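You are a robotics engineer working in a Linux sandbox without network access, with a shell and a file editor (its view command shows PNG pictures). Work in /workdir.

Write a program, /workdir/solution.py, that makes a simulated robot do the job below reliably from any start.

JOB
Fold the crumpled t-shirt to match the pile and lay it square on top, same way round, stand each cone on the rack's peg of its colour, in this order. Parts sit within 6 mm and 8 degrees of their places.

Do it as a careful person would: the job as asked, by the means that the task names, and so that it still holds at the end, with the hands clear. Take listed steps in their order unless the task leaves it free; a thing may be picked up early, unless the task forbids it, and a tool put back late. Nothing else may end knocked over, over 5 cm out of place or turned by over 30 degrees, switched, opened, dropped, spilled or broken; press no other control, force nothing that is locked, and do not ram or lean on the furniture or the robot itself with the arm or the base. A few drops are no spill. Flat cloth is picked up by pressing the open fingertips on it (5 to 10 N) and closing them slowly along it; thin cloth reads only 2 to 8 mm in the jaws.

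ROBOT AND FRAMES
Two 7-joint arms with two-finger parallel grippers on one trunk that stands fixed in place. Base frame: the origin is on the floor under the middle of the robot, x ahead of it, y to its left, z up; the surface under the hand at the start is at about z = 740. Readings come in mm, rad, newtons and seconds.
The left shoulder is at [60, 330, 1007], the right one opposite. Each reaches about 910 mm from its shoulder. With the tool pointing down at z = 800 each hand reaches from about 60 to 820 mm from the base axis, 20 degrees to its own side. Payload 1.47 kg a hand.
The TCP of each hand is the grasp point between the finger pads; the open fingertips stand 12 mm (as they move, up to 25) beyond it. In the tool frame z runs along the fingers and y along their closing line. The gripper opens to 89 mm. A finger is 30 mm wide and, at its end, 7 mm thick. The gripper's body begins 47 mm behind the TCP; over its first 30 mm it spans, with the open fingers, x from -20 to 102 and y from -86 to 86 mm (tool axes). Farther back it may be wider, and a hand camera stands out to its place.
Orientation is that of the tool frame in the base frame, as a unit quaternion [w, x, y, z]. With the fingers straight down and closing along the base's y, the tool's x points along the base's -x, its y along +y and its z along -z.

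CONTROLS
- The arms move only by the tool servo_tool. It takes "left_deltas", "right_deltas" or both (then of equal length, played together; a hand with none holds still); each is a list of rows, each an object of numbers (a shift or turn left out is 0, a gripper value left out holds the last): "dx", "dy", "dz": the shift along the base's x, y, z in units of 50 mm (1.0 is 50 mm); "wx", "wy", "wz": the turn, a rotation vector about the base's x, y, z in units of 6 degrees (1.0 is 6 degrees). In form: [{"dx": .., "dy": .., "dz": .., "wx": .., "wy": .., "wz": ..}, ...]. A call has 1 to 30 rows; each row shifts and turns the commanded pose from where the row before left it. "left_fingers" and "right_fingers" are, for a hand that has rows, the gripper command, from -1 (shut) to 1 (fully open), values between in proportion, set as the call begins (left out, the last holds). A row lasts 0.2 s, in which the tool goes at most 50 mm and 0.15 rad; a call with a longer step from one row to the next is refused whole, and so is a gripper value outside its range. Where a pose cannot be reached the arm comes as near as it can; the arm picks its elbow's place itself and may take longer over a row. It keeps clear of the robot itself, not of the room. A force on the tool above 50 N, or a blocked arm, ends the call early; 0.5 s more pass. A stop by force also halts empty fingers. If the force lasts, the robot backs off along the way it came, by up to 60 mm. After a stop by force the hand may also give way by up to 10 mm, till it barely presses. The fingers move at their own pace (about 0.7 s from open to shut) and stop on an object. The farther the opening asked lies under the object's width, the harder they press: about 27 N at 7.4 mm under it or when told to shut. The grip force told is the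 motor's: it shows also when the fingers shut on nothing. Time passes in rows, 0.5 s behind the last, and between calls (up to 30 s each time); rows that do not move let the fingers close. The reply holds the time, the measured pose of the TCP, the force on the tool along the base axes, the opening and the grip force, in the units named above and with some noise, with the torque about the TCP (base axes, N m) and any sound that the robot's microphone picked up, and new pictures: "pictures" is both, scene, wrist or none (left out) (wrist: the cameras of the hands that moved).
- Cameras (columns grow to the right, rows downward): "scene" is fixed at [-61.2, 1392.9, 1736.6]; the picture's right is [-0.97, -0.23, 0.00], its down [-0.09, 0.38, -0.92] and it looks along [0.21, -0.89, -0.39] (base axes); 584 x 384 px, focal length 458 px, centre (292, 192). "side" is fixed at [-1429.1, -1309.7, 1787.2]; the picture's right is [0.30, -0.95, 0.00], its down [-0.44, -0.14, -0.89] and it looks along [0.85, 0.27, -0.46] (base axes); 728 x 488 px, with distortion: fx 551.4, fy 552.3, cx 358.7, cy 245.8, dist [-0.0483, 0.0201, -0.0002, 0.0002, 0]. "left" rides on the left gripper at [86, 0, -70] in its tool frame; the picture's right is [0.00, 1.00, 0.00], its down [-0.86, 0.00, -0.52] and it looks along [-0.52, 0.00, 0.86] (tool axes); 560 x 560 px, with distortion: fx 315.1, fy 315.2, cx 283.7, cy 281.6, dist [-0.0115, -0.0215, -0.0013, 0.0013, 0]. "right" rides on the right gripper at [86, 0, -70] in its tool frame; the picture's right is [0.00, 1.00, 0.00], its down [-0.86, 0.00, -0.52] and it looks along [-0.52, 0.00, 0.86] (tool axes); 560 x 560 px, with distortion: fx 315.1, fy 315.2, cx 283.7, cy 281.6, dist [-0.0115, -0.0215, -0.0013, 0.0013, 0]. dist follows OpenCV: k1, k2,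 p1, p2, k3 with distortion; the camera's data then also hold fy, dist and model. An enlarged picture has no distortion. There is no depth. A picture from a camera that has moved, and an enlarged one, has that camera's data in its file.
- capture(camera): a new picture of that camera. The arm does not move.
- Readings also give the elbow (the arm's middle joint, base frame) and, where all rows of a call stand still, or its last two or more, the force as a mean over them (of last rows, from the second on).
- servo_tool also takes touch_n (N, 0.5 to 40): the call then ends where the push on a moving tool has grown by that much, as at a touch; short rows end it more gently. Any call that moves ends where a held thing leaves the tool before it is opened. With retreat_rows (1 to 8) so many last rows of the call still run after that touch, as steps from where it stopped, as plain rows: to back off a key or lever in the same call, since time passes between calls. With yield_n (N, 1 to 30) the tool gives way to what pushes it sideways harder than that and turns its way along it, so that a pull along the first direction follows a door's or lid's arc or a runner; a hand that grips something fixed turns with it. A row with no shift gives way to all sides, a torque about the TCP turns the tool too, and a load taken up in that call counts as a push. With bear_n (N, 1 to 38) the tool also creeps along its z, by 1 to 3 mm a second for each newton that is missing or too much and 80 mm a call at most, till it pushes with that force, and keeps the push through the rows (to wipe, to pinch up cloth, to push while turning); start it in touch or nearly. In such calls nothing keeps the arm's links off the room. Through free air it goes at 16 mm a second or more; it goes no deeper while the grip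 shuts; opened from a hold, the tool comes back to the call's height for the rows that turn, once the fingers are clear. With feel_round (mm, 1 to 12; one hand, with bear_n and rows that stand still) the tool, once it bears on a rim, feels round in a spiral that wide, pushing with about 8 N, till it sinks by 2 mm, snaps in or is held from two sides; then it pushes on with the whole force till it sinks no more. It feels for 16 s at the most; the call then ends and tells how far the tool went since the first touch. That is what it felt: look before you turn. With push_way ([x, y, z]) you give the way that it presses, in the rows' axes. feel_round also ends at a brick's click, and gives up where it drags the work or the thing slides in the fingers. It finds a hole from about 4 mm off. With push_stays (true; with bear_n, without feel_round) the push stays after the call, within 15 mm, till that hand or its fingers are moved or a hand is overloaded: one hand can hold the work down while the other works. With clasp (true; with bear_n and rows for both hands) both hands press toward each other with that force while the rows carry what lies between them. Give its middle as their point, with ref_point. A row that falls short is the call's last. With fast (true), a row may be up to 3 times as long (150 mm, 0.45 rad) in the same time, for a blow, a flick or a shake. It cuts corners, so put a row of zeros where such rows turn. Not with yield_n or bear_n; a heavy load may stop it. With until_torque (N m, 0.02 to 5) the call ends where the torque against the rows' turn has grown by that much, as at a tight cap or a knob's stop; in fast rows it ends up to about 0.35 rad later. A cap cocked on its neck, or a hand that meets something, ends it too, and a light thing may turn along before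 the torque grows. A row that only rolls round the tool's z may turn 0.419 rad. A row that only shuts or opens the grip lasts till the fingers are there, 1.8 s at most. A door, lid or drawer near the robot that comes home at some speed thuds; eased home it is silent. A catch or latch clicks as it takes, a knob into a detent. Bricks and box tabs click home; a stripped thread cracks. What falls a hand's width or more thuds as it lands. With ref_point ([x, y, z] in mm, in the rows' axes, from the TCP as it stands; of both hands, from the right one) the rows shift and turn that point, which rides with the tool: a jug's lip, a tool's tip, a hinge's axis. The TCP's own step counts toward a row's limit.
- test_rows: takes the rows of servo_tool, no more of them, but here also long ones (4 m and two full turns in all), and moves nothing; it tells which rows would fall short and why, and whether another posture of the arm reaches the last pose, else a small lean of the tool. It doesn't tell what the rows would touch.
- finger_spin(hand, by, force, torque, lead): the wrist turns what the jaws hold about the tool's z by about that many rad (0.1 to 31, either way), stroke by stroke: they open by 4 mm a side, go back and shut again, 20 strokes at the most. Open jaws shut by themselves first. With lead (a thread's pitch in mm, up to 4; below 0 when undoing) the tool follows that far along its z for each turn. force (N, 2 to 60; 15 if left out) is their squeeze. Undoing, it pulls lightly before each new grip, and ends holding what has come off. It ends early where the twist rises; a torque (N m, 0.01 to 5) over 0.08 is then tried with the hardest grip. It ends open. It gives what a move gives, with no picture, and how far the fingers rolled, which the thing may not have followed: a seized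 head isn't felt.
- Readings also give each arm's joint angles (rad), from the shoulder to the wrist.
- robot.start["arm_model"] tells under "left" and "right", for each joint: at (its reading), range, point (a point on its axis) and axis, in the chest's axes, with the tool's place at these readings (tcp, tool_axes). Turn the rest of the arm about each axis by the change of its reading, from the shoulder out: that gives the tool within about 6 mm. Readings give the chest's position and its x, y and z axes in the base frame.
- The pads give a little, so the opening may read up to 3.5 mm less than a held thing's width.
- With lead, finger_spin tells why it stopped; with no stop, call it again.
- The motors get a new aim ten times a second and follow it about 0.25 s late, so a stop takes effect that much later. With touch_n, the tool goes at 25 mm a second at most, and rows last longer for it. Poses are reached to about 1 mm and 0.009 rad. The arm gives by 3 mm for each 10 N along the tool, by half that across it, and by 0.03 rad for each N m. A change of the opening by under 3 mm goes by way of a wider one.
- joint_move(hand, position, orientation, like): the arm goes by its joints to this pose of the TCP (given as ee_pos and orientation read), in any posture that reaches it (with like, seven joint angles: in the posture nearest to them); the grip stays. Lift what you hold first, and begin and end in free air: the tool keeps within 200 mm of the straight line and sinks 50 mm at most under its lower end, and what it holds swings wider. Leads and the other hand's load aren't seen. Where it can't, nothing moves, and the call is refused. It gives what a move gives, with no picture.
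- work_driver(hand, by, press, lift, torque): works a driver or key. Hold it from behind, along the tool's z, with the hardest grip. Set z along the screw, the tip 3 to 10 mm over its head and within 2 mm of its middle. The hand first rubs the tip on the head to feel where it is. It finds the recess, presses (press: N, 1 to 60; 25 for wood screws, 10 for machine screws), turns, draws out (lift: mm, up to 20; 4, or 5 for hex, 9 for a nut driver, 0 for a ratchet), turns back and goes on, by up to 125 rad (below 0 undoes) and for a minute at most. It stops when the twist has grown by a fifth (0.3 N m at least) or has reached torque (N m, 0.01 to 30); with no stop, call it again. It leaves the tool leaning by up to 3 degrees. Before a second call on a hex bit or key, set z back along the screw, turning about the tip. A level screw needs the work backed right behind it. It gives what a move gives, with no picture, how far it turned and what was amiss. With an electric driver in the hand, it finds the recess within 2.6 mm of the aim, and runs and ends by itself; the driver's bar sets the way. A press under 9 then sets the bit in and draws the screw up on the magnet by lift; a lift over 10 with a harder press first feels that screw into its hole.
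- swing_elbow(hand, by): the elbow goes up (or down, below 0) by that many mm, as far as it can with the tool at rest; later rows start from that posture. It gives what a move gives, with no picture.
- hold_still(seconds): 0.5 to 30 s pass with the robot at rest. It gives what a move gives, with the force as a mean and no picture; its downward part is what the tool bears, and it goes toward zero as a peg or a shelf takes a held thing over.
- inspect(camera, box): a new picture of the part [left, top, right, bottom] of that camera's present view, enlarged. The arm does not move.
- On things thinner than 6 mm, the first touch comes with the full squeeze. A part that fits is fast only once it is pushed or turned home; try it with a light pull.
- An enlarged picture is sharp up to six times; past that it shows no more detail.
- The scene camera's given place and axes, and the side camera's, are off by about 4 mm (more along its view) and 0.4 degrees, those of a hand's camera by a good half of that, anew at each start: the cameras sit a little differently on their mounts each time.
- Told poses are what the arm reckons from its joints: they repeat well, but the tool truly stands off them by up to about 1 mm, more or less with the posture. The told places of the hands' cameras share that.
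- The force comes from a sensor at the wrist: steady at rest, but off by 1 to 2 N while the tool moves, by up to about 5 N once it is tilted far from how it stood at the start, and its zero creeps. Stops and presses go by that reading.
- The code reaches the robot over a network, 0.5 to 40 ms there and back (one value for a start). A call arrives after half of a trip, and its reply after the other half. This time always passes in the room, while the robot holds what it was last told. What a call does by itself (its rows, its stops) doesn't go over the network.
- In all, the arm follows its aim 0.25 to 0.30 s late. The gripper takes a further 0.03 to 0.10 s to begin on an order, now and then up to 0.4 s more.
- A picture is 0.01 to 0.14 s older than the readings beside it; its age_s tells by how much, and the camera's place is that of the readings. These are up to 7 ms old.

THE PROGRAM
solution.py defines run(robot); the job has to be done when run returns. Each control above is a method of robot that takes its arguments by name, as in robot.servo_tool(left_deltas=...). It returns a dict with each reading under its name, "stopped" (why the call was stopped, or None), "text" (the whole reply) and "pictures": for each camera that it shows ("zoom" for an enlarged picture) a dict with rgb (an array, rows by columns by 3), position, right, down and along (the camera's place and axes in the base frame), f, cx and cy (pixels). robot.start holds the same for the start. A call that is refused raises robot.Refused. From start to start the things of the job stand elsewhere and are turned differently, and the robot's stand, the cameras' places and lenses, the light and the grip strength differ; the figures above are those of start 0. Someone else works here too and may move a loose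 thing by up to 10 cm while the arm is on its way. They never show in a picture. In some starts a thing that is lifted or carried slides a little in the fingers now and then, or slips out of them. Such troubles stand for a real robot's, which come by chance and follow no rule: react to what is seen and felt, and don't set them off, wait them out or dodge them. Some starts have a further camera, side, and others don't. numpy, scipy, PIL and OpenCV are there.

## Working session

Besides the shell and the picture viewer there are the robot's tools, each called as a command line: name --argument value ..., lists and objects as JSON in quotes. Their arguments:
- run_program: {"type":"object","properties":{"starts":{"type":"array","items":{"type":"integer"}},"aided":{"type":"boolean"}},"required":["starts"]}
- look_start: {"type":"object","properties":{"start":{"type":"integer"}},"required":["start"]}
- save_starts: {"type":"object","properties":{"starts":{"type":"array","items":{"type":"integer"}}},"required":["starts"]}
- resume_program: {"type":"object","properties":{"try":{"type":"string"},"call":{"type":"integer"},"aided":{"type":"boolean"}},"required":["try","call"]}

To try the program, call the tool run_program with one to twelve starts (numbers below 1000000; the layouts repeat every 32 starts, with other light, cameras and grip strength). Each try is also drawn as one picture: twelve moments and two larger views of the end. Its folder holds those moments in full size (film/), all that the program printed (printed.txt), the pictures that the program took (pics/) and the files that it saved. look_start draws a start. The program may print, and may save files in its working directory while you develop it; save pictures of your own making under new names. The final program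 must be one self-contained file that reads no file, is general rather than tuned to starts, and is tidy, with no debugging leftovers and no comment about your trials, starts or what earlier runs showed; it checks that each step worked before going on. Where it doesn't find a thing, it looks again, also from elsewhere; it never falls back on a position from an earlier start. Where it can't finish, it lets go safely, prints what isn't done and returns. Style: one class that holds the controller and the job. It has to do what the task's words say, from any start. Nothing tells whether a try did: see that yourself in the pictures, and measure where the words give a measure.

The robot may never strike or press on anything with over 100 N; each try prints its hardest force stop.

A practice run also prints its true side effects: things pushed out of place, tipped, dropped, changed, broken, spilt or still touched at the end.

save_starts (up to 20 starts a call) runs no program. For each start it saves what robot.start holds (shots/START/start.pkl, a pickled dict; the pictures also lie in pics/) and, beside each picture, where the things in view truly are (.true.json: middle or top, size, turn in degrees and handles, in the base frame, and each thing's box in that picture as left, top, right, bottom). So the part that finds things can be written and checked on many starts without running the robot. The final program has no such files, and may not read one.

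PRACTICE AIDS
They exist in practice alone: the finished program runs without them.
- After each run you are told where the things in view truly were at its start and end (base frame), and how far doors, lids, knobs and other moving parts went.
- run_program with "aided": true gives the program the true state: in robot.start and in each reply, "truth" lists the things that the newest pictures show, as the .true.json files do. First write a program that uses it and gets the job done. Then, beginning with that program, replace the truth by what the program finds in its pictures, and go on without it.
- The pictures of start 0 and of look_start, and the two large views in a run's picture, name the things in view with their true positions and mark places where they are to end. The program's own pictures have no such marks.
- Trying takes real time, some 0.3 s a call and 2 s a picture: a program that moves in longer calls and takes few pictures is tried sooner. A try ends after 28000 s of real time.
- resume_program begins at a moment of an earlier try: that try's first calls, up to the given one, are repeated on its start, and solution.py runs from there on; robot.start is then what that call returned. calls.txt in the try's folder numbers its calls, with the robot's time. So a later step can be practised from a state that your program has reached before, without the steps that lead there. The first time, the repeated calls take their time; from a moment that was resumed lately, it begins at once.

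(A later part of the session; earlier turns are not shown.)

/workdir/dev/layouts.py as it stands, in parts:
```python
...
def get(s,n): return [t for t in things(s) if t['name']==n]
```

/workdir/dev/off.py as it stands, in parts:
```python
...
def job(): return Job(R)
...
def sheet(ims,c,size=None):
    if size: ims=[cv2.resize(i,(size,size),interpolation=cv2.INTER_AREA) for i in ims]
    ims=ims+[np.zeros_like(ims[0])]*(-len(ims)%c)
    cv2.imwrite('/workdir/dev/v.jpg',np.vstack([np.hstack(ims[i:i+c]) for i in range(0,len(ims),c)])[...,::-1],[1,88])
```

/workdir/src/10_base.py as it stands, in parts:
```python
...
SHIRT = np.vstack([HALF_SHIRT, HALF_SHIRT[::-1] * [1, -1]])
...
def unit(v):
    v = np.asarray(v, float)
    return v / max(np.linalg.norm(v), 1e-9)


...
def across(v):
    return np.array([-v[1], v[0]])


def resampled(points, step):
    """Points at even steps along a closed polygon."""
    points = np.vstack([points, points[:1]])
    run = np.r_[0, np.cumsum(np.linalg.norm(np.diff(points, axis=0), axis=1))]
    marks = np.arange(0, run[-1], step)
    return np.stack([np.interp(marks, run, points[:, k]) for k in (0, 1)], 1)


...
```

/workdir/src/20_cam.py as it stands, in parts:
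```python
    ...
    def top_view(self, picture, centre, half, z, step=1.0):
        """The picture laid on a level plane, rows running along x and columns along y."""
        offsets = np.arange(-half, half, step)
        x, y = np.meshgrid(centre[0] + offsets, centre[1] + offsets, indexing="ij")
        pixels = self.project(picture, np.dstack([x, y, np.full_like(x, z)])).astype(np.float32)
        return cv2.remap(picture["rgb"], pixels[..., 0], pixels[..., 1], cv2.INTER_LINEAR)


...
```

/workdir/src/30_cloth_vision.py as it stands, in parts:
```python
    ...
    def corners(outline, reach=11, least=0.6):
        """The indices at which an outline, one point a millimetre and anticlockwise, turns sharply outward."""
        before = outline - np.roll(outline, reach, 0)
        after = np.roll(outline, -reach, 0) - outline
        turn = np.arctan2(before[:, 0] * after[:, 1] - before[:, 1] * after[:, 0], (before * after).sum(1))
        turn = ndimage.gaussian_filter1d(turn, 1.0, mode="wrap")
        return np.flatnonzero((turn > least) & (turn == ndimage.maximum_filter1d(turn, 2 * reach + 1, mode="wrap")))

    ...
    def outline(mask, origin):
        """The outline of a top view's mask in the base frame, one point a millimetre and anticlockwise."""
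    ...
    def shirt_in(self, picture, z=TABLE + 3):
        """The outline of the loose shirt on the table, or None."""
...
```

```bash
cd /workdir; for r in runs/00[1-8]*; do echo $r $(ls $r | grep png | tr '\n' ' '); done; cat exp/e4.py
```

```text
runs/002_start1
runs/004_start0 film.png
runs/005_start0 film.png
runs/006_start0 film.png
runs/006_start13 film.png
runs/007_start0 a_drag.png b_lay1.png c_lay2.png d_sleeves.png e_flaps.png film.png
runs/007_start1 a_drag.png b_lay1.png c_lay2.png d_sleeves.png film.png
runs/007_start2 a_drag.png b_lay1.png c_lay2.png d_sleeves.png e_flaps.png film.png
runs/007_start4 a_drag.png b_lay1.png c_lay2.png d_sleeves.png film.png
runs/007_start8 a_drag.png b_lay1.png c_lay2.png d_sleeves.png e_flaps.png film.png
runs/007_start9 a_drag.png b_lay1.png c_lay2.png d_sleeves.png film.png
runs/008_start0 a_heap.png b_drag.png c_lay1.png film.png
runs/008_start1 a_heap.png b_drag.png c_lay1.png film.png
runs/008_start10 a_heap.png b_drag.png c_lay1.png film.png
runs/008_start11 a_heap.png b_drag.png c_lay1.png film.png
runs/008_start2 a_heap.png b_drag.png c_lay1.png film.png
runs/008_start3 a_heap.png b_drag.png c_lay1.png film.png
runs/008_start4 a_heap.png b_drag.png film.png
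runs/008_start5 a_heap.png b_drag.png c_lay1.png film.png
runs/008_start6 a_heap.png b_drag.png film.png
runs/008_start7 a_heap.png b_drag.png c_lay1.png film.png
runs/008_start8 a_heap.png b_drag.png c_lay1.png film.png
runs/008_start9 a_heap.png b_drag.png c_lay1.png film.png
def run(robot):
    j = Job(robot)
    t = truth(j)
    yc, edge, pile = corridor(j)
    var = {755: 0, 686: 1, 720: 2, 767: 3, 712: 4, 800: 5, 745: 6, 737: 7, 753: 8, 648: 9, 696: 10, 663: 11}[int(t['centre'][0])]
    log('variant', var, yc, edge)
    lift = [15, 90, 160, 240, 15, 90, 160, 240, 160, 240, 120, 200][var]
    low_corner = var in (4, 5)
    sweep = [0, 0, 0, 0, 0, 0, 90, 90, 0, 0, 90, 90][var]
    twist = [0, 0, 0, 0, 0, 0, 0, 0, 1.3, -1.3, 1.3, -1.3][var]
    w = 30 if var % 2 else 22
    t, o, cs = look(j, min(t['centre'][0], 660), t['centre'][1] - 40, 'a_heap')
    k = nearest(o, cs, np.array(t['own_corners'][2]) + unit(np.array(t['own_corners'][2]) - t['centre']) * 19)
    back, cuff = edges(o, k)
    inward = np.array([-cuff[1], cuff[0]])
    p = o[k] + cuff * (60 if low_corner else 12) + inward * (w / 2 - 3)
    pinch(j, {'left': (p, bearing(inward))}, w=w, high=940)
    P = j.pose('left')
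    px, py = pile['centre'][:2]
    via = np.array([max(px + 250, p[0] - 100), py - 260])
    goal = np.array([edge + 200, yc - 110])
    d = unit(goal - via); side = np.array([-d[1], d[0]])
    y1 = P[3] + wrap(bearing(-d) - bearing(inward)) + twist
    pre = goal - d * lift * 0.7 - side * sweep
    def at(q, h, yaw): return tip_pose([*q, TABLE + h], yaw, lean_for('left', q))
    j.move({'left': [shifted(P, dz=15), at(via, lift, (P[3] + y1) / 2), at(pre, lift, y1), at(goal, 6, y1)]})
    j.grip({'left': w})
    t, o, cs = look(j, edge + 360, yc, 'b_drag')
    spots = {}
    for h, i in (('right', 2), ('left', 3)):
        q = np.array(t['own_corners'][i]); k = nearest(o, cs, q + unit(q - t['centre']) * 12)
        inward = unit(np.array(t['neck'][:2]) - o[k])
        inward = unit(inward + unit(sum(edges(o, k, 20))))
        spots[h] = (o[k] + inward * (w / 2 + 3), bearing(inward))
    log(spots)
    j.move({'left': [520, yc + 250, 1000, math.pi, 0, 0], 'right': [400, yc - 200, 1000, -math.pi, 0, 0]})
    pinch(j, spots, w=w)
    def both(x, z, span, lean=0.0, inw=0.3):
        out = {}
        for h in HANDS:
            p = [x, yc + SIDE[h] * span / 2, z]
            out[h] = tip_pose(p, SIDE[h] * math.pi, lean_for(h, p) + (lean, -SIDE[h] * inw))
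        return out
    def go(w, **k):
        return j.move({h: [q[h] for q in w] for h in HANDS}, **k)
    span = 420
    go([{h: shifted(j.pose(h), dz=150) for h in HANDS}, both(edge + 200, 1110, 400), both(edge + 80, 1110, span)], rest=2)
    for _ in range(5):
        span += 15
        go([both(edge + 80, 1110, span)], rest=2)
        if j.state['right_ft_force'][1] - j.state['left_ft_force'][1] > 3.0:
            break
    log('span', span)
    j.call('capture', camera='scene')
    go([both(edge + 60, 1050, span), both(edge + 420, 790, span, 0.2), both(edge + 450, 750, span, 0.2)])
    j.grip({h: 30 for h in HANDS})
    look(j, edge + 300, yc, 'c_lay1')
```

```bash
cd /workdir; T=1 python3 dev/grid.py 007 300 a_drag b_lay1 c_lay2 d_sleeves e_flaps; cat exp/e3.py
```

```text
(1500, 1800, 3)
def run(robot):
    j = Job(robot)
    t = truth(j)
    yc, edge, pile = corridor(j)
    var = {755: 0, 686: 1, 720: 2, 712: 3, 753: 4, 648: 5}[int(t['centre'][0])]
    print('variant', var, yc, edge)
    bear = var in (4, 5)
    c = np.array(t['centre']); s = np.array(t['own_corners'][2])
    inward = unit((c - s)[:2])
    j.move({'right': park(j, 'right', yc), 'left': [450, j.pose('left')[1], 1050, math.pi, 0, 0]})
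    pinch(j, {'left': (s[:2] + inward * 15, bearing(inward))}, bear=bear)
    P = j.pose('left')
    goal = np.array([edge + 400, yc - 60])
    j.move({'left': [shifted(P, dz=25), tip_pose([*goal, TABLE + 25], P[3] - 0.3, lean_for('left', goal)), tip_pose([*goal, TABLE + 10], P[3] - 0.3, lean_for('left', goal))]})
    j.grip({'left': 40})
    t = look(j, edge + 420, yc + 100, 'a_drag')
    c = np.array(t['centre']); a = np.array(t['own_corners'][2]); b = np.array(t['own_corners'][3])
    ia = unit((c - a)[:2]); ib = unit((c - b)[:2])
    j.move({'left': [560, yc + 250, 1000, math.pi, 0, 0], 'right': [450, yc - 200, 1000, -math.pi, 0, 0]})
    pinch(j, {'right': (a[:2] + ia * 15, bearing(ia)), 'left': (b[:2] + ib * 15, bearing(ib))}, bear=bear)
    def both(x, z, span, lean=0.0, inw=0.3):
        out = {}
        for h in HANDS:
            p = [x, yc + SIDE[h] * span / 2, z]
            out[h] = tip_pose(p, SIDE[h] * math.pi, lean_for(h, p) + (lean, -SIDE[h] * inw))
        return out
    def go(w, **k):
        return j.move({h: [q[h] for q in w] for h in HANDS}, **k)
    go([{h: shifted(j.pose(h), dz=150) for h in HANDS}, both(edge + 200, 1110, 380), both(edge + 60, 1090, 405), both(edge + 60, 1030, 405), both(edge + 420, 790, 405, 0.2), both(edge + 450, 752, 405, 0.2)])
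    j.grip({h: 40 for h in HANDS})
    t = look(j, edge + 300, yc, 'b_lay1')
    hem = sorted([np.array(k[:2]) for k in t['own_corners'][:2]], key=lambda p: -p[1])
    v = unit(hem[0] - hem[1]); u = np.array([v[1], -v[0]])
    j.move({'left': [400, yc + 200, 1000, math.pi, 0, 0], 'right': [400, yc - 200, 1000, -math.pi, 0, 0]})
    pinch(j, {'left': (hem[0] - v * 10 + u * 18, bearing(v)), 'right': (hem[1] + v * 10 + u * 18, bearing(v))}, bear=bear)
    W = 250
    go([both(edge + 230, 900, W - 15, inw=0.1), both(edge + 200, 1190, W - 10, 0.3, 0.1), both(edge + 20, 1190, W, 0.3, 0.1)], rest=2, pictures='scene')
    print(truth(j))
    go([both(edge + 30, 1110, W, 0.3, 0.1), both(edge + 420, 800, W, 0.1, 0.1), both(edge + 480, 765, W, 0.0, 0.1), both(edge + 485, 748, W, 0.0, 0.1)])
    if var in (1, 3, 5):
        go([both(edge + 485, 785, W - 30, 0, 0.15), both(edge + 485, 790, 170, 0, 0.3), both(edge + 485, 760, 120, 0, 0.4)], speed=120)
    j.grip({h: 30 for h in HANDS})
    t = look(j, edge + 290, yc, 'c_lay2')
    n = np.array(t['neck'][:2])
    hem = sorted([np.array(k[:2]) for k in t['own_corners'][:2]], key=lambda p: -p[1])
    slv = sorted([np.array(k[:2]) for k in t['own_corners'][2:]], key=lambda p: -p[1])
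    u = unit((hem[0] + hem[1]) / 2 - n); v = np.array([-u[1], u[0]])
    def fold(hand, p, a):
        sg = SIDE[hand]
        r = (p - n) @ v * sg - 90
        pinch(j, {hand: (p, a)}, bear=bear, high=850)
        P = j.pose(hand)
        path = []
        for ang in (0.8, 1.57, 2.35, 3.14):
            q = p - v * sg * r * (1 - math.cos(ang))
            path.append(tip_pose([*q, TABLE + 14 + 0.7 * r * math.sin(ang)], P[3], lean_for(hand, q)))
        j.move({hand: path}, speed=150)
        j.grip({hand: 30})
        j.move({hand: [shifted(j.pose(hand), dz=80), [450, yc + sg * 230, 950, sg * math.pi, 0, 0]]})
    j.move({'left': [450, yc + 230, 950, math.pi, 0, 0], 'right': [450, yc - 230, 950, -math.pi, 0, 0]})
    for k, h in enumerate(HANDS):
        fold(h, slv[k] - v * SIDE[h] * 22 + u * 5, bearing(v))
    t = look(j, edge + 290, yc, 'd_sleeves')
    if var not in (1, 3, 5):
        j.move({'left': [450, yc + 230, 950, math.pi, 0, 0], 'right': [450, yc - 230, 950, -math.pi, 0, 0]})
        for k, h in enumerate(HANDS):
            fold(h, hem[k] - v * SIDE[h] * 8 - u * 30, bearing(v))
        t = look(j, edge + 290, yc, 'e_flaps')
```

View /workdir/dev/v.jpg

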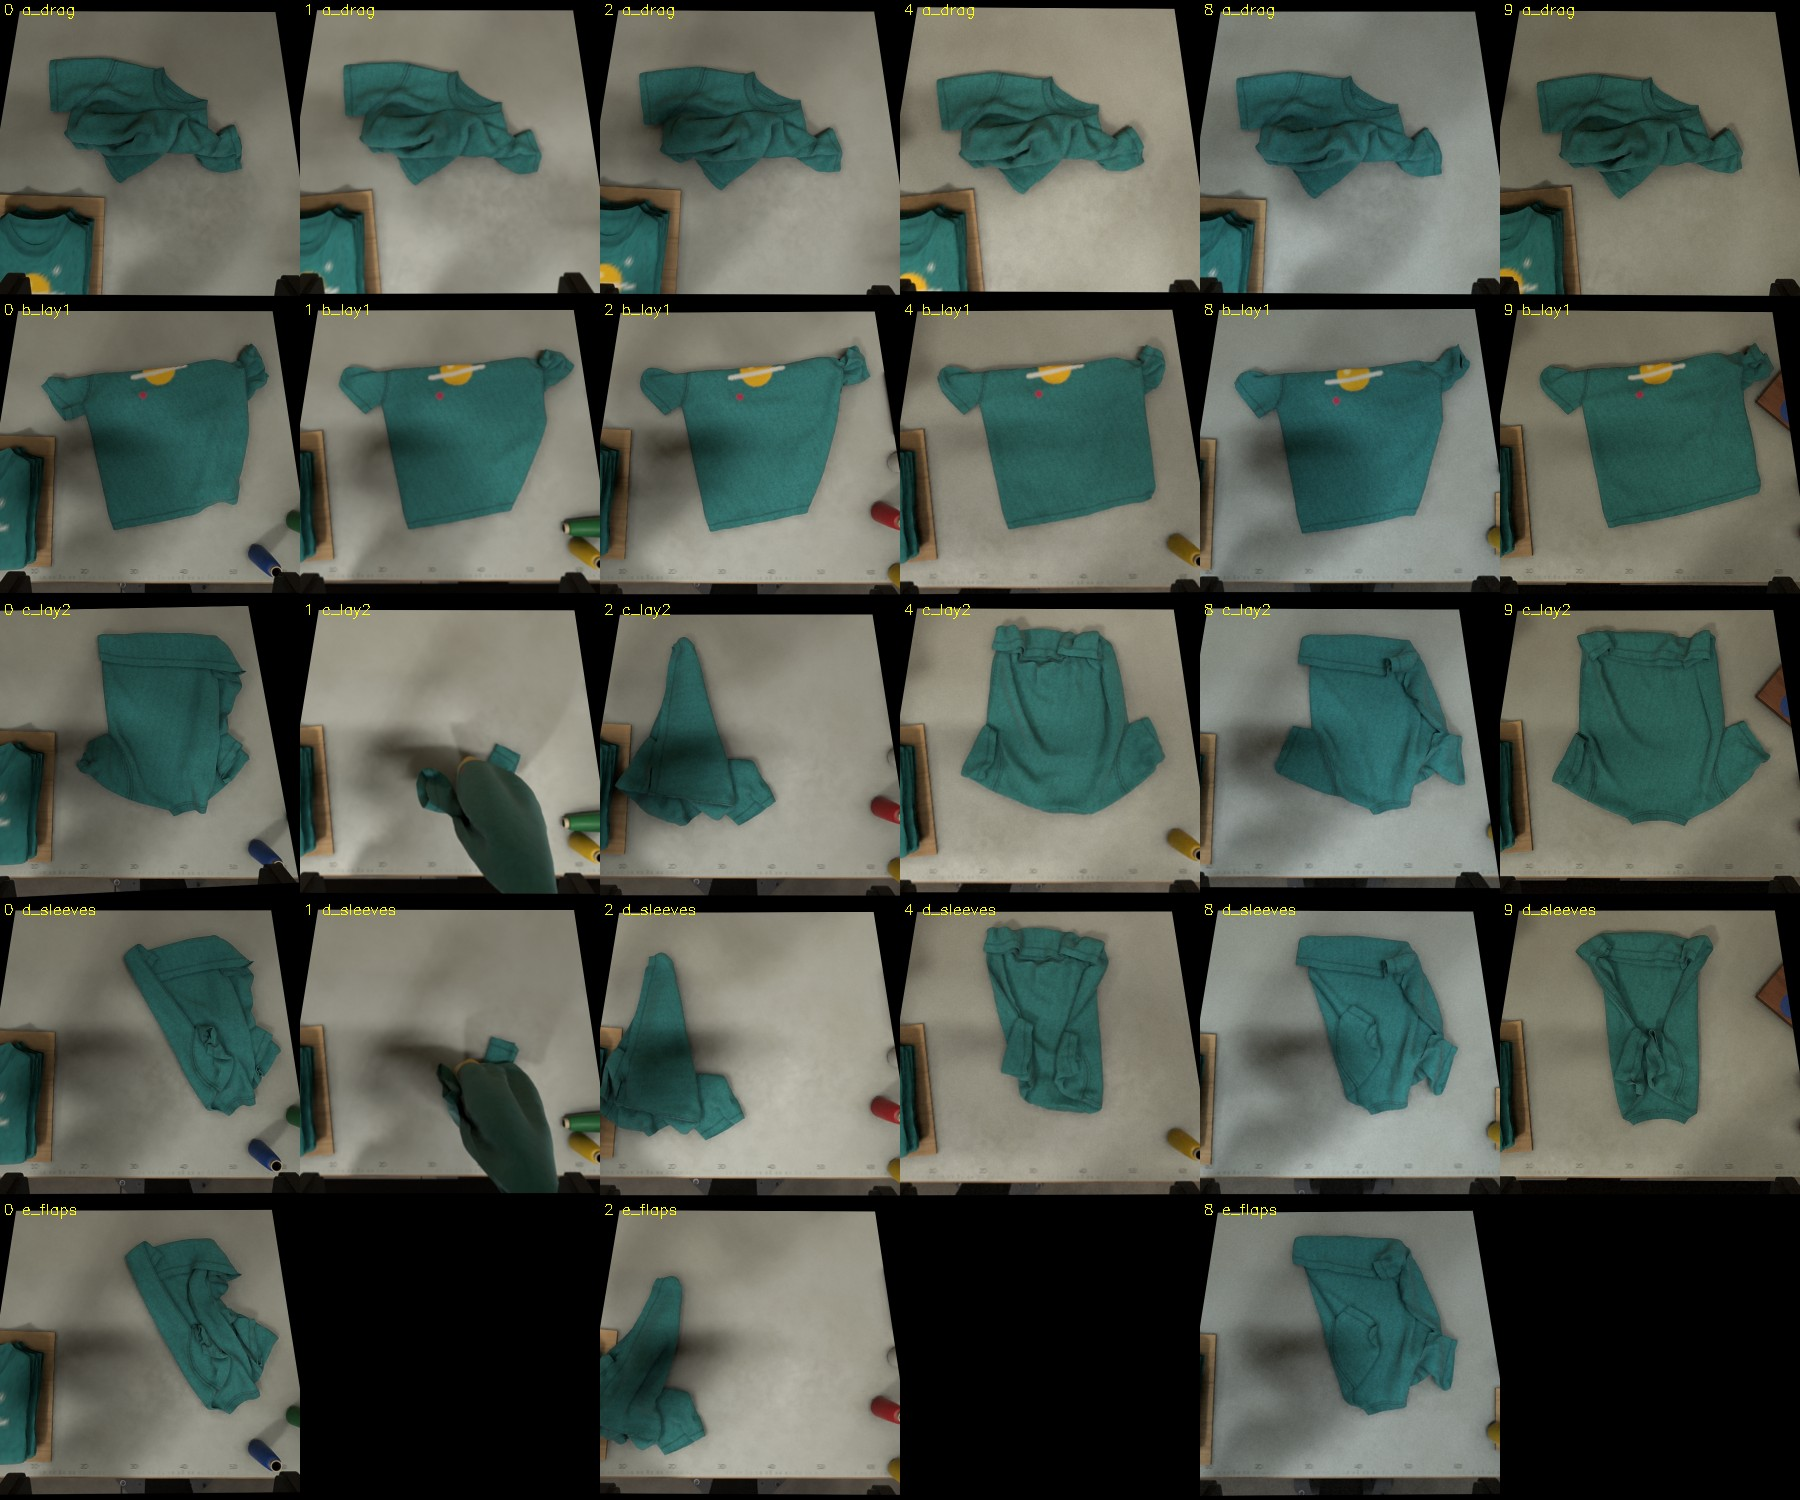

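```bash
cd /workdir; python3 - <<'E'
import cv2,numpy as np
rows=[]
for s in (11,17):
    ims=[cv2.resize(cv2.imread(f'runs/011_start{s}/{n}.png'),(560,560),interpolation=cv2.INTER_CUBIC) for n in ('f_sides','h_pile','i_side')]
    rows.append(np.hstack(ims))
cv2.imwrite('dev/v.jpg',np.vstack(rows),[1,92])
E
ls runs/011_start11/film; cat runs/011_start11/printed.txt | head
```

```text
00_0s.png
01_11s.png
02_30s.png
03_49s.png
04_72s.png
05_84s.png
06_106s.png
07_120s.png
08_145s.png
09_166s.png
10_195s.png
11_208s.png
```

View /workdir/dev/v.jpg

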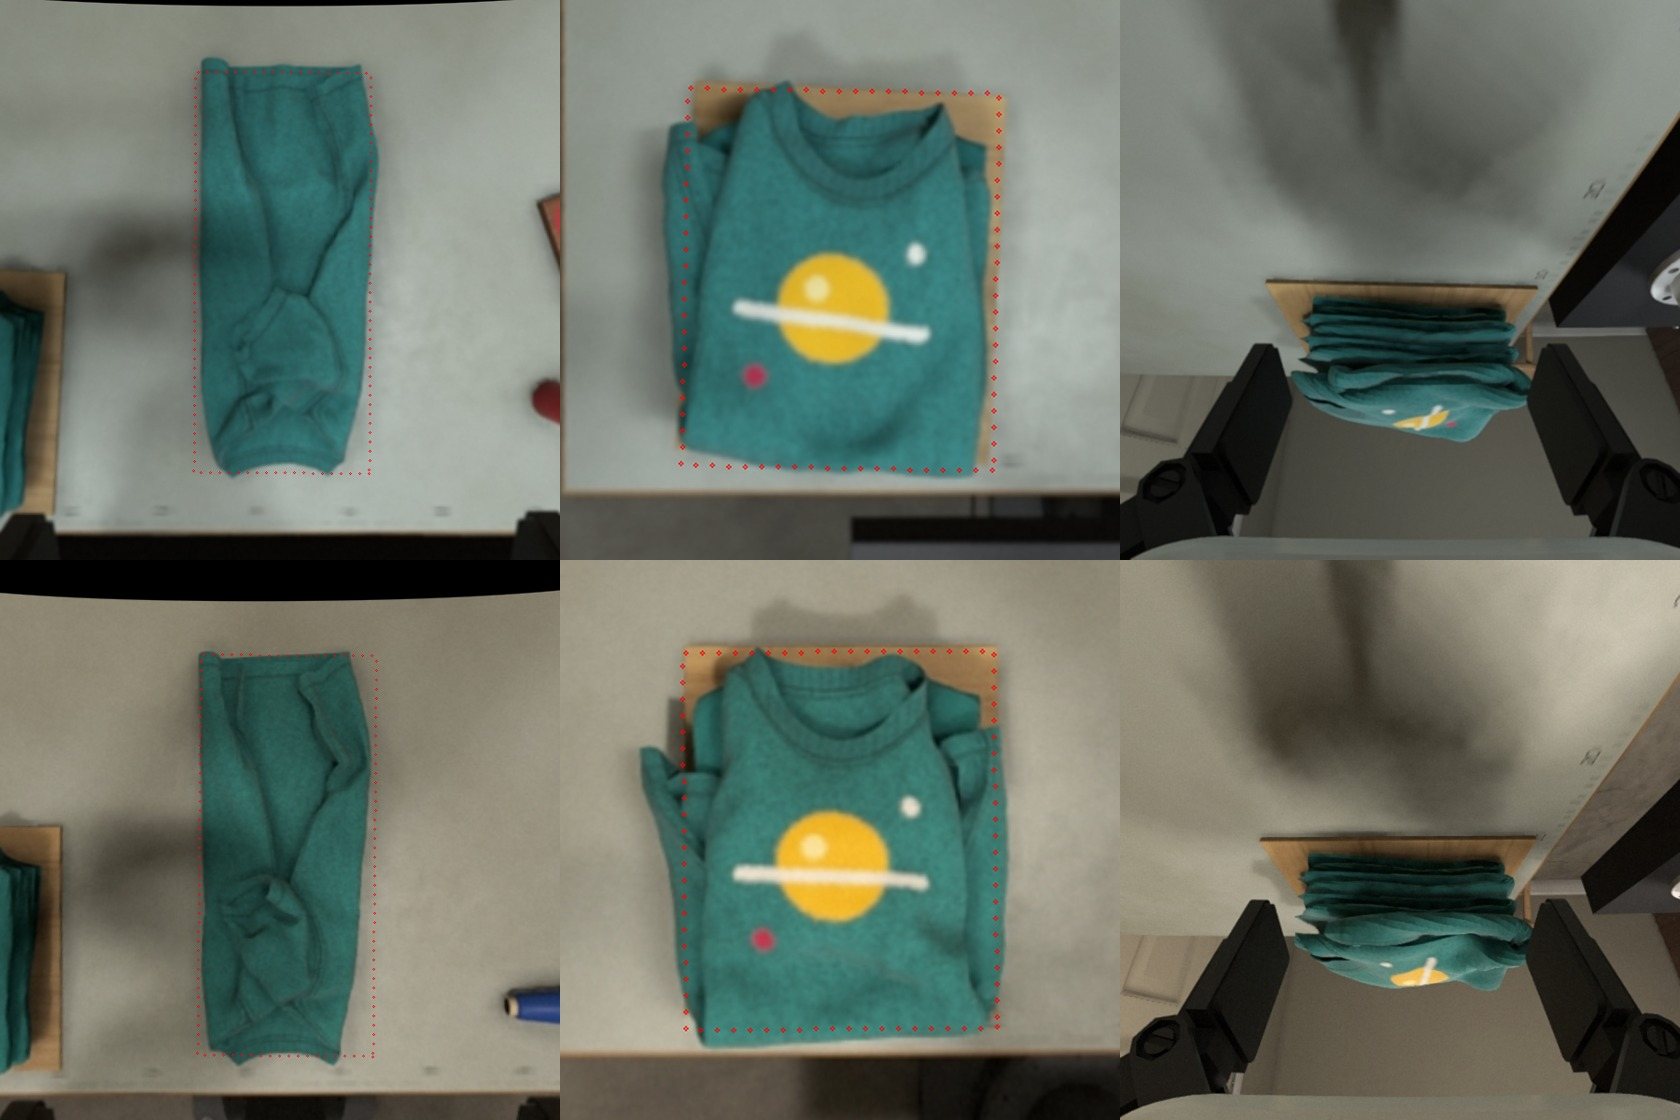

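```bash
cd /workdir; cat dev/off.py; ls runs/011_start11/pics; cat runs/011_start11/pics/017_left.json; cat dev/layouts.py; python3 dev/layouts.py | head -40
```

```text
import sys,glob,pickle,os,numpy as np,cv2,math
src=''.join(open(f).read() for f in sorted(glob.glob('/workdir/src/[0-8]*.py')))
exec(compile(src,'src','exec'))
class R: start={}
def job(): return Job(R)
def datas(prefix='009'):
    for r in sorted(glob.glob(f'/workdir/runs/{prefix}_start*/data.pkl')): yield r.split('/')[-2], pickle.load(open(r,'rb'))
def sheet(ims,c,size=None):
    if size: ims=[cv2.resize(i,(size,size),interpolation=cv2.INTER_AREA) for i in ims]
    ims=ims+[np.zeros_like(ims[0])]*(-len(ims)%c)
    cv2.imwrite('/workdir/dev/v.jpg',np.vstack([np.hstack(ims[i:i+c]) for i in range(0,len(ims),c)])[...,::-1],[1,88])
000_left.json
000_left.png
000_right.json
000_right.png
000_scene.json
000_scene.png
000_side.json
000_side.png
001_left.json
001_left.png
001_right.json
001_right.png
003_left.json
003_left.png
006_left.json
006_left.png
018_left.json
018_left.png
035_left.json
035_left.png
054_left.json
054_left.png
075_left.json
075_left.png
098_left.json
098_left.png
111_left.json
111_left.png
117_scene.json
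117_scene.png
125_left.json
125_left.png
127_left.json
127_left.png
import json,glob,numpy as np
def things(s):
    th={}
    for f in glob.glob(f'/workdir/shots/{s}/pics/*.true.json'):
        for t in json.load(open(f))['things']: th[(t['name'],tuple(t['centre']))]=t
    return list(th.values())
def get(s,n): return [t for t in things(s) if t['name']==n]cat: runs/011_start11/pics/017_left.json: No such file or directory
```

```bash
cd /workdir; cat >> dev/off.py <<'E'
import json
def load(path):
    """picture dict from runs/.../pics/NNN_cam (no extension)"""
    d=json.load(open(path+'.json')); d['rgb']=cv2.imread(path+'.png')[...,::-1].copy()
    for k in ('position','right','down','along'): d[k]=np.array(d[k],float)
    return d
E
cat runs/011_start11/pics/018_left.json; echo; python3 - <<'E'
import sys; sys.path.insert(0,'/workdir/dev')
from layouts import *
for s in range(32):
    p=sorted(get(s,'folded teal t-shirt'),key=lambda t:-t['centre'][2]); r=get(s,'peg rack'); b=get(s,'thread board'); h=get(s,'teal t-shirt')
    c=[(int(t['centre'][0]),int(t['centre'][1]),t['tilt']) for t in get(s,'batch thread cone')]
    print(s,'pile',p and [int(v) for v in p[0]['centre'][:2]],'heap',h and [int(v) for v in h[0]['centre'][:2]],'rack',r and ([int(v) for v in r[0]['centre'][:2]],r[0]['yaw']),'board',b and [int(v) for v in b[0]['centre'][:2]],c)
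E
```

```text
{"position": [538.9, 180.3, 1279.5], "right": [-0.0017, -1.0, 0.0039], "down": [-0.9613, 0.0027, 0.2753], "along": [-0.2753, -0.0033, -0.9613], "f": 315.1, "cx": 283.7, "cy": 281.6, "fy": 315.2, "dist": [-0.0115, -0.0215, -0.0013, 0.0013, 0], "model": "radial", "age_s": 0.032}
0 pile [410, 373] heap [755, 465] rack ([604, -311], -151.0) board [368, -372] [(505, -545, 0), (346, -458, 0), (376, -222, 0), (310, -146, 0), (306, -356, 0)]
1 pile [360, 468] heap [686, 506] rack ([551, -276], -137.0) board [317, -325] [(236, -291, 11), (270, -145, 0), (311, -154, 94), (364, -531, 0), (279, -499, 94)]
2 pile [428, 299] heap [720, 318] rack ([626, -434], 99.0) board [367, -475] [(393, -318, 0), (270, -353, 0), (404, -633, 0), (473, -441, 0), (493, -349, 0)]
3 pile [473, 330] heap [767, 377] rack ([618, -419], 56.0) board [417, -425] [(434, -639, 0), (356, -228, 0), (308, -400, 0), (417, -413, 0), (520, -639, 0)]
4 pile [421, 113] heap [712, 161] rack ([580, -593], -171.0) board [378, -679] [(502, -792, 0), (338, -487, 0), (397, -636, 0), (366, -846, 0), (430, -732, 0)]
5 pile [481, 430] heap [800, 443] rack ([648, -407], -60.0) board [417, -375] [(333, -414, 10), (376, -494, 13), (492, -535, 0), (427, -226, 0), (478, -426, 0)]
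6 pile [469, 159] heap [745, 177] rack ([674, -616], 49.0) board [424, -622] [(380, -427, 0), (341, -743, 0), (449, -793, 0), (471, -710, 0), (479, -527, 0)]
7 pile [392, 326] heap [737, 425] rack ([570, -395], -66.0) board [367, -425] [(292, -486, 16), (338, -597, 0), (403, -388, 0), (494, -232, 0), (260, -322, 0)]
8 pile [457, 350] heap [753, 407] rack ([670, -506], -32.0) board [417, -425] [(465, -563, 0), (392, -324, 0), (438, -638, 0), (527, -347, 0), (369, -388, 0)]
9 pile [369, 164] heap [648, 185] rack ([543, -518], -130.0) board [317, -625] [(300, -502, 10), (387, -506, 12), (436, -683, 0), (470, -840, 0), (218, -605, 0)]
10 pile [387, 447] heap [696, 523] rack ([491, -312], -81.0) board [317, -325] [(243, -105, 0), (440, -499, 0), (370, -179, 0), (253, -490, 0), (282, -358, 0)]
11 pile [350, 471] heap [663, 536] rack ([527, -266], -71.0) board [317, -325] [(343, -164, 0), (306, -300, 0), (264, -227, 0), (516, -479, 0), (442, -450, 0)]
12 pile [430, 485] heap [725, 581] rack ([589, -339], -1.0) board [367, -275] [(261, -397, 0), (323, -418, 0), (489, -499, 0), (406, -198, 0), (578, -116, 0)]
13 pile [417, 111] heap [691, 151] rack ([598, -675], 176.0) board [382, -656] [(448, -535, 11), (370, -838, 0), (349, -487, 94), (565, -524, 0), (522, -853, 0)]
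14 pile [420, 408] heap [713, 476] rack ([603, -389], 113.0) board [380, -351] [(303, -245, 12), (295, -506, 0), (305, -402, 11), (410, -534, 0), (451, -408, 0)]
15 pile [469, 139] heap [749, 195] rack ([651, -491], -8.0) board [426, -602] [(485, -565, 0), (458, -481, 11), (400, -764, 0), (370, -413, 0), (616, -736, 0)]
16 pile [464, 365] heap [749, 454] rack ([673, -367], -75.0) board [417, -425] [(347, -212, 0), (436, -601, 0), (503, -275, 0), (412, -460, 0), (324, -459, 0)]
17 pile [453, 357] heap [790, 410] rack ([676, -446], 102.0) board [433, -438] [(345, -484, 0), (429, -502, 0), (547, -492, 0), (396, -268, 94), (412, -598, 0)]
18 pile [469, 447] heap [755, 484] rack ([575, -188], -81.0) board [417, -325] [(346, -217, 13), (618, -518, 0), (415, -159, 94), (302, -315, 0), (529, -389, 0)]
19 pile [368, 324] heap [640, 377] rack ([559, -484], -57.0) board [317, -425] [(287, -234, 0), (219, -429, 0), (279, -576, 0), (377, -452, 0), (303, -299, 0)]
20 pile [456, 241] heap [793, 303] rack ([609, -540], -69.0) board [417, -525] [(362, -486, 0), (326, -570, 0), (458, -349, 94), (415, -569, 0), (309, -368, 94)]
21 pile [421, 486] heap [689, 522] rack ([601, -131], -77.0) board [367, -275] [(546, -392, 0), (457, -458, 0), (423, -124, 0), (410, -216, 0), (308, -51, 0)]
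22 pile [417, 324] heap [745, 364] rack ([616, -372], -124.0) board [367, -475] [(372, -322, 0), (365, -469, 0), (349, -401, 0), (273, -538, 0), (487, -660, 0)]
23 pile [464, 323] heap [772, 370] rack ([645, -311], -78.0) board [417, -425] [(336, -484, 11), (498, -261, 0), (350, -598, 0), (403, -494, 0), (477, -367, 0)]
24 pile [494, 258] heap [825, 309] rack ([721, -456], -33.0) board [467, -525] [(366, -528, 0), (490, -534, 0), (511, -440, 0), (589, -719, 0), (446, -362, 0)]
25 pile [412, 290] heap [759, 377] rack ([555, -339], 3.0) board [367, -475] [(370, -597, 10), (282, -257, 0), (380, -328, 0), (485, -655, 0), (553, -512, 0)]
26 pile [452, 369] heap [760, 421] rack ([639, -304], -65.0) board [417, -425] [(385, -389, 0), (632, -520, 0), (550, -429, 94), (397, -598, 94), (378, -334, 0)]
27 pile [] heap [735, 583] rack ([609, -323], 168.0) board [367, -275] [(511, -144, 0), (477, -486, 0), (403, -144, 0), (274, -309, 0), (350, -297, 0)]
28 pile [] heap [706, 592] rack ([607, -251], -154.0) board [373, -286] [(348, -216, 0), (262, -357, 0), (313, -85, 0), (476, -449, 0), (493, -319, 82)]
29 pile [515, 191] heap [794, 260] rack ([684, -598], -112.0) board [478, -567] [(392, -608, 10), (424, -747, 0), (513, -445, 11), (383, -367, 0), (618, -759, 0)]
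30 pile [378, 578] heap [646, 654] rack ([554, -91], 67.0) board [317, -225] [(284, -105, 11), (414, -353, 0), (324, -382, 0), (284, -223, 0), (221, -124, 0)]
31 pile [403, 436] heap [707, 526] rack ([601, -380], -150.0) board [367, -325] [(503, -142, 0), (297, -490, 94), (365, -340, 0), (434, -492, 0), (323, -135, 0)]
```

```bash
cd /workdir; cat >> src/30_cloth_vision.py <<'E'

    def collar_in(self, outline):
        """The indices of the collar's two points on an outline, in anticlockwise order, or None."""
        pattern = resampled(SHIRT, 3.0)
        pattern = pattern[(pattern[:, 0] < 30)]
        tree, best = spatial.cKDTree(outline), (5.0, None)
        for a, b in itertools.permutations(self.corners(outline, 8, 0.5), 2):
            if 85 < np.linalg.norm(outline[b] - outline[a]) < 125 and (b - a) % len(outline) < 140:
                side = unit(outline[b] - outline[a])
                gaps = tree.query((outline[a] + outline[b]) / 2 + pattern @ np.array([across(side), side]))[0]
                middle = (outline[(a + (b - a) % len(outline) // 2) % len(outline)] - outline[a]) @ across(side)
                if middle > 2.0:
                    best = min(best, (np.minimum(gaps, 12.0).mean(), (a, b)), key=lambda choice: choice[0])
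        return best[1]
E
cat > dev/t_neck.py <<'E'
import sys; sys.path.insert(0,'/workdir/dev')
from off import *
import re
ims=[]
for run in sorted(glob.glob('/workdir/runs/011_*')+glob.glob('/workdir/runs/010_*')):
    log=open(run+'/log.txt').read()
    m=re.search(r'pile \(array\(\[(.*?)\]\), array\(\[(.*?)\]\)\) edge (\S+) lane (\S+)',log)
    if not m: continue
    j=job(); j.pile=(np.array(eval(m[1])),np.array(eval(m[2]))); j.edge=float(m[3])
    fs=sorted(glob.glob(run+'/pics/*_left.png'))
    for f in fs[4:6]:
        pic=load(f[:-4]); o=j.shirt_in(pic)
        if o is None: continue
        c=np.round((o.min(0)+o.max(0))/2); top=j.top_view(pic,c,250,743).copy()
        n=j.collar_in(o)
        if n:
            for k in (n[0],n[1],n[0]-80,n[1]+80):
                cv2.circle(top,tuple((o[k%len(o)]-c+250)[::-1].astype(int).tolist()),5,(255,0,0),2)
        if f==fs[4] or n: ims.append(top[::-1,::-1])
sheet(ims,5,330)
E
python3 dev/t_neck.py
```

```text
(no output)
```

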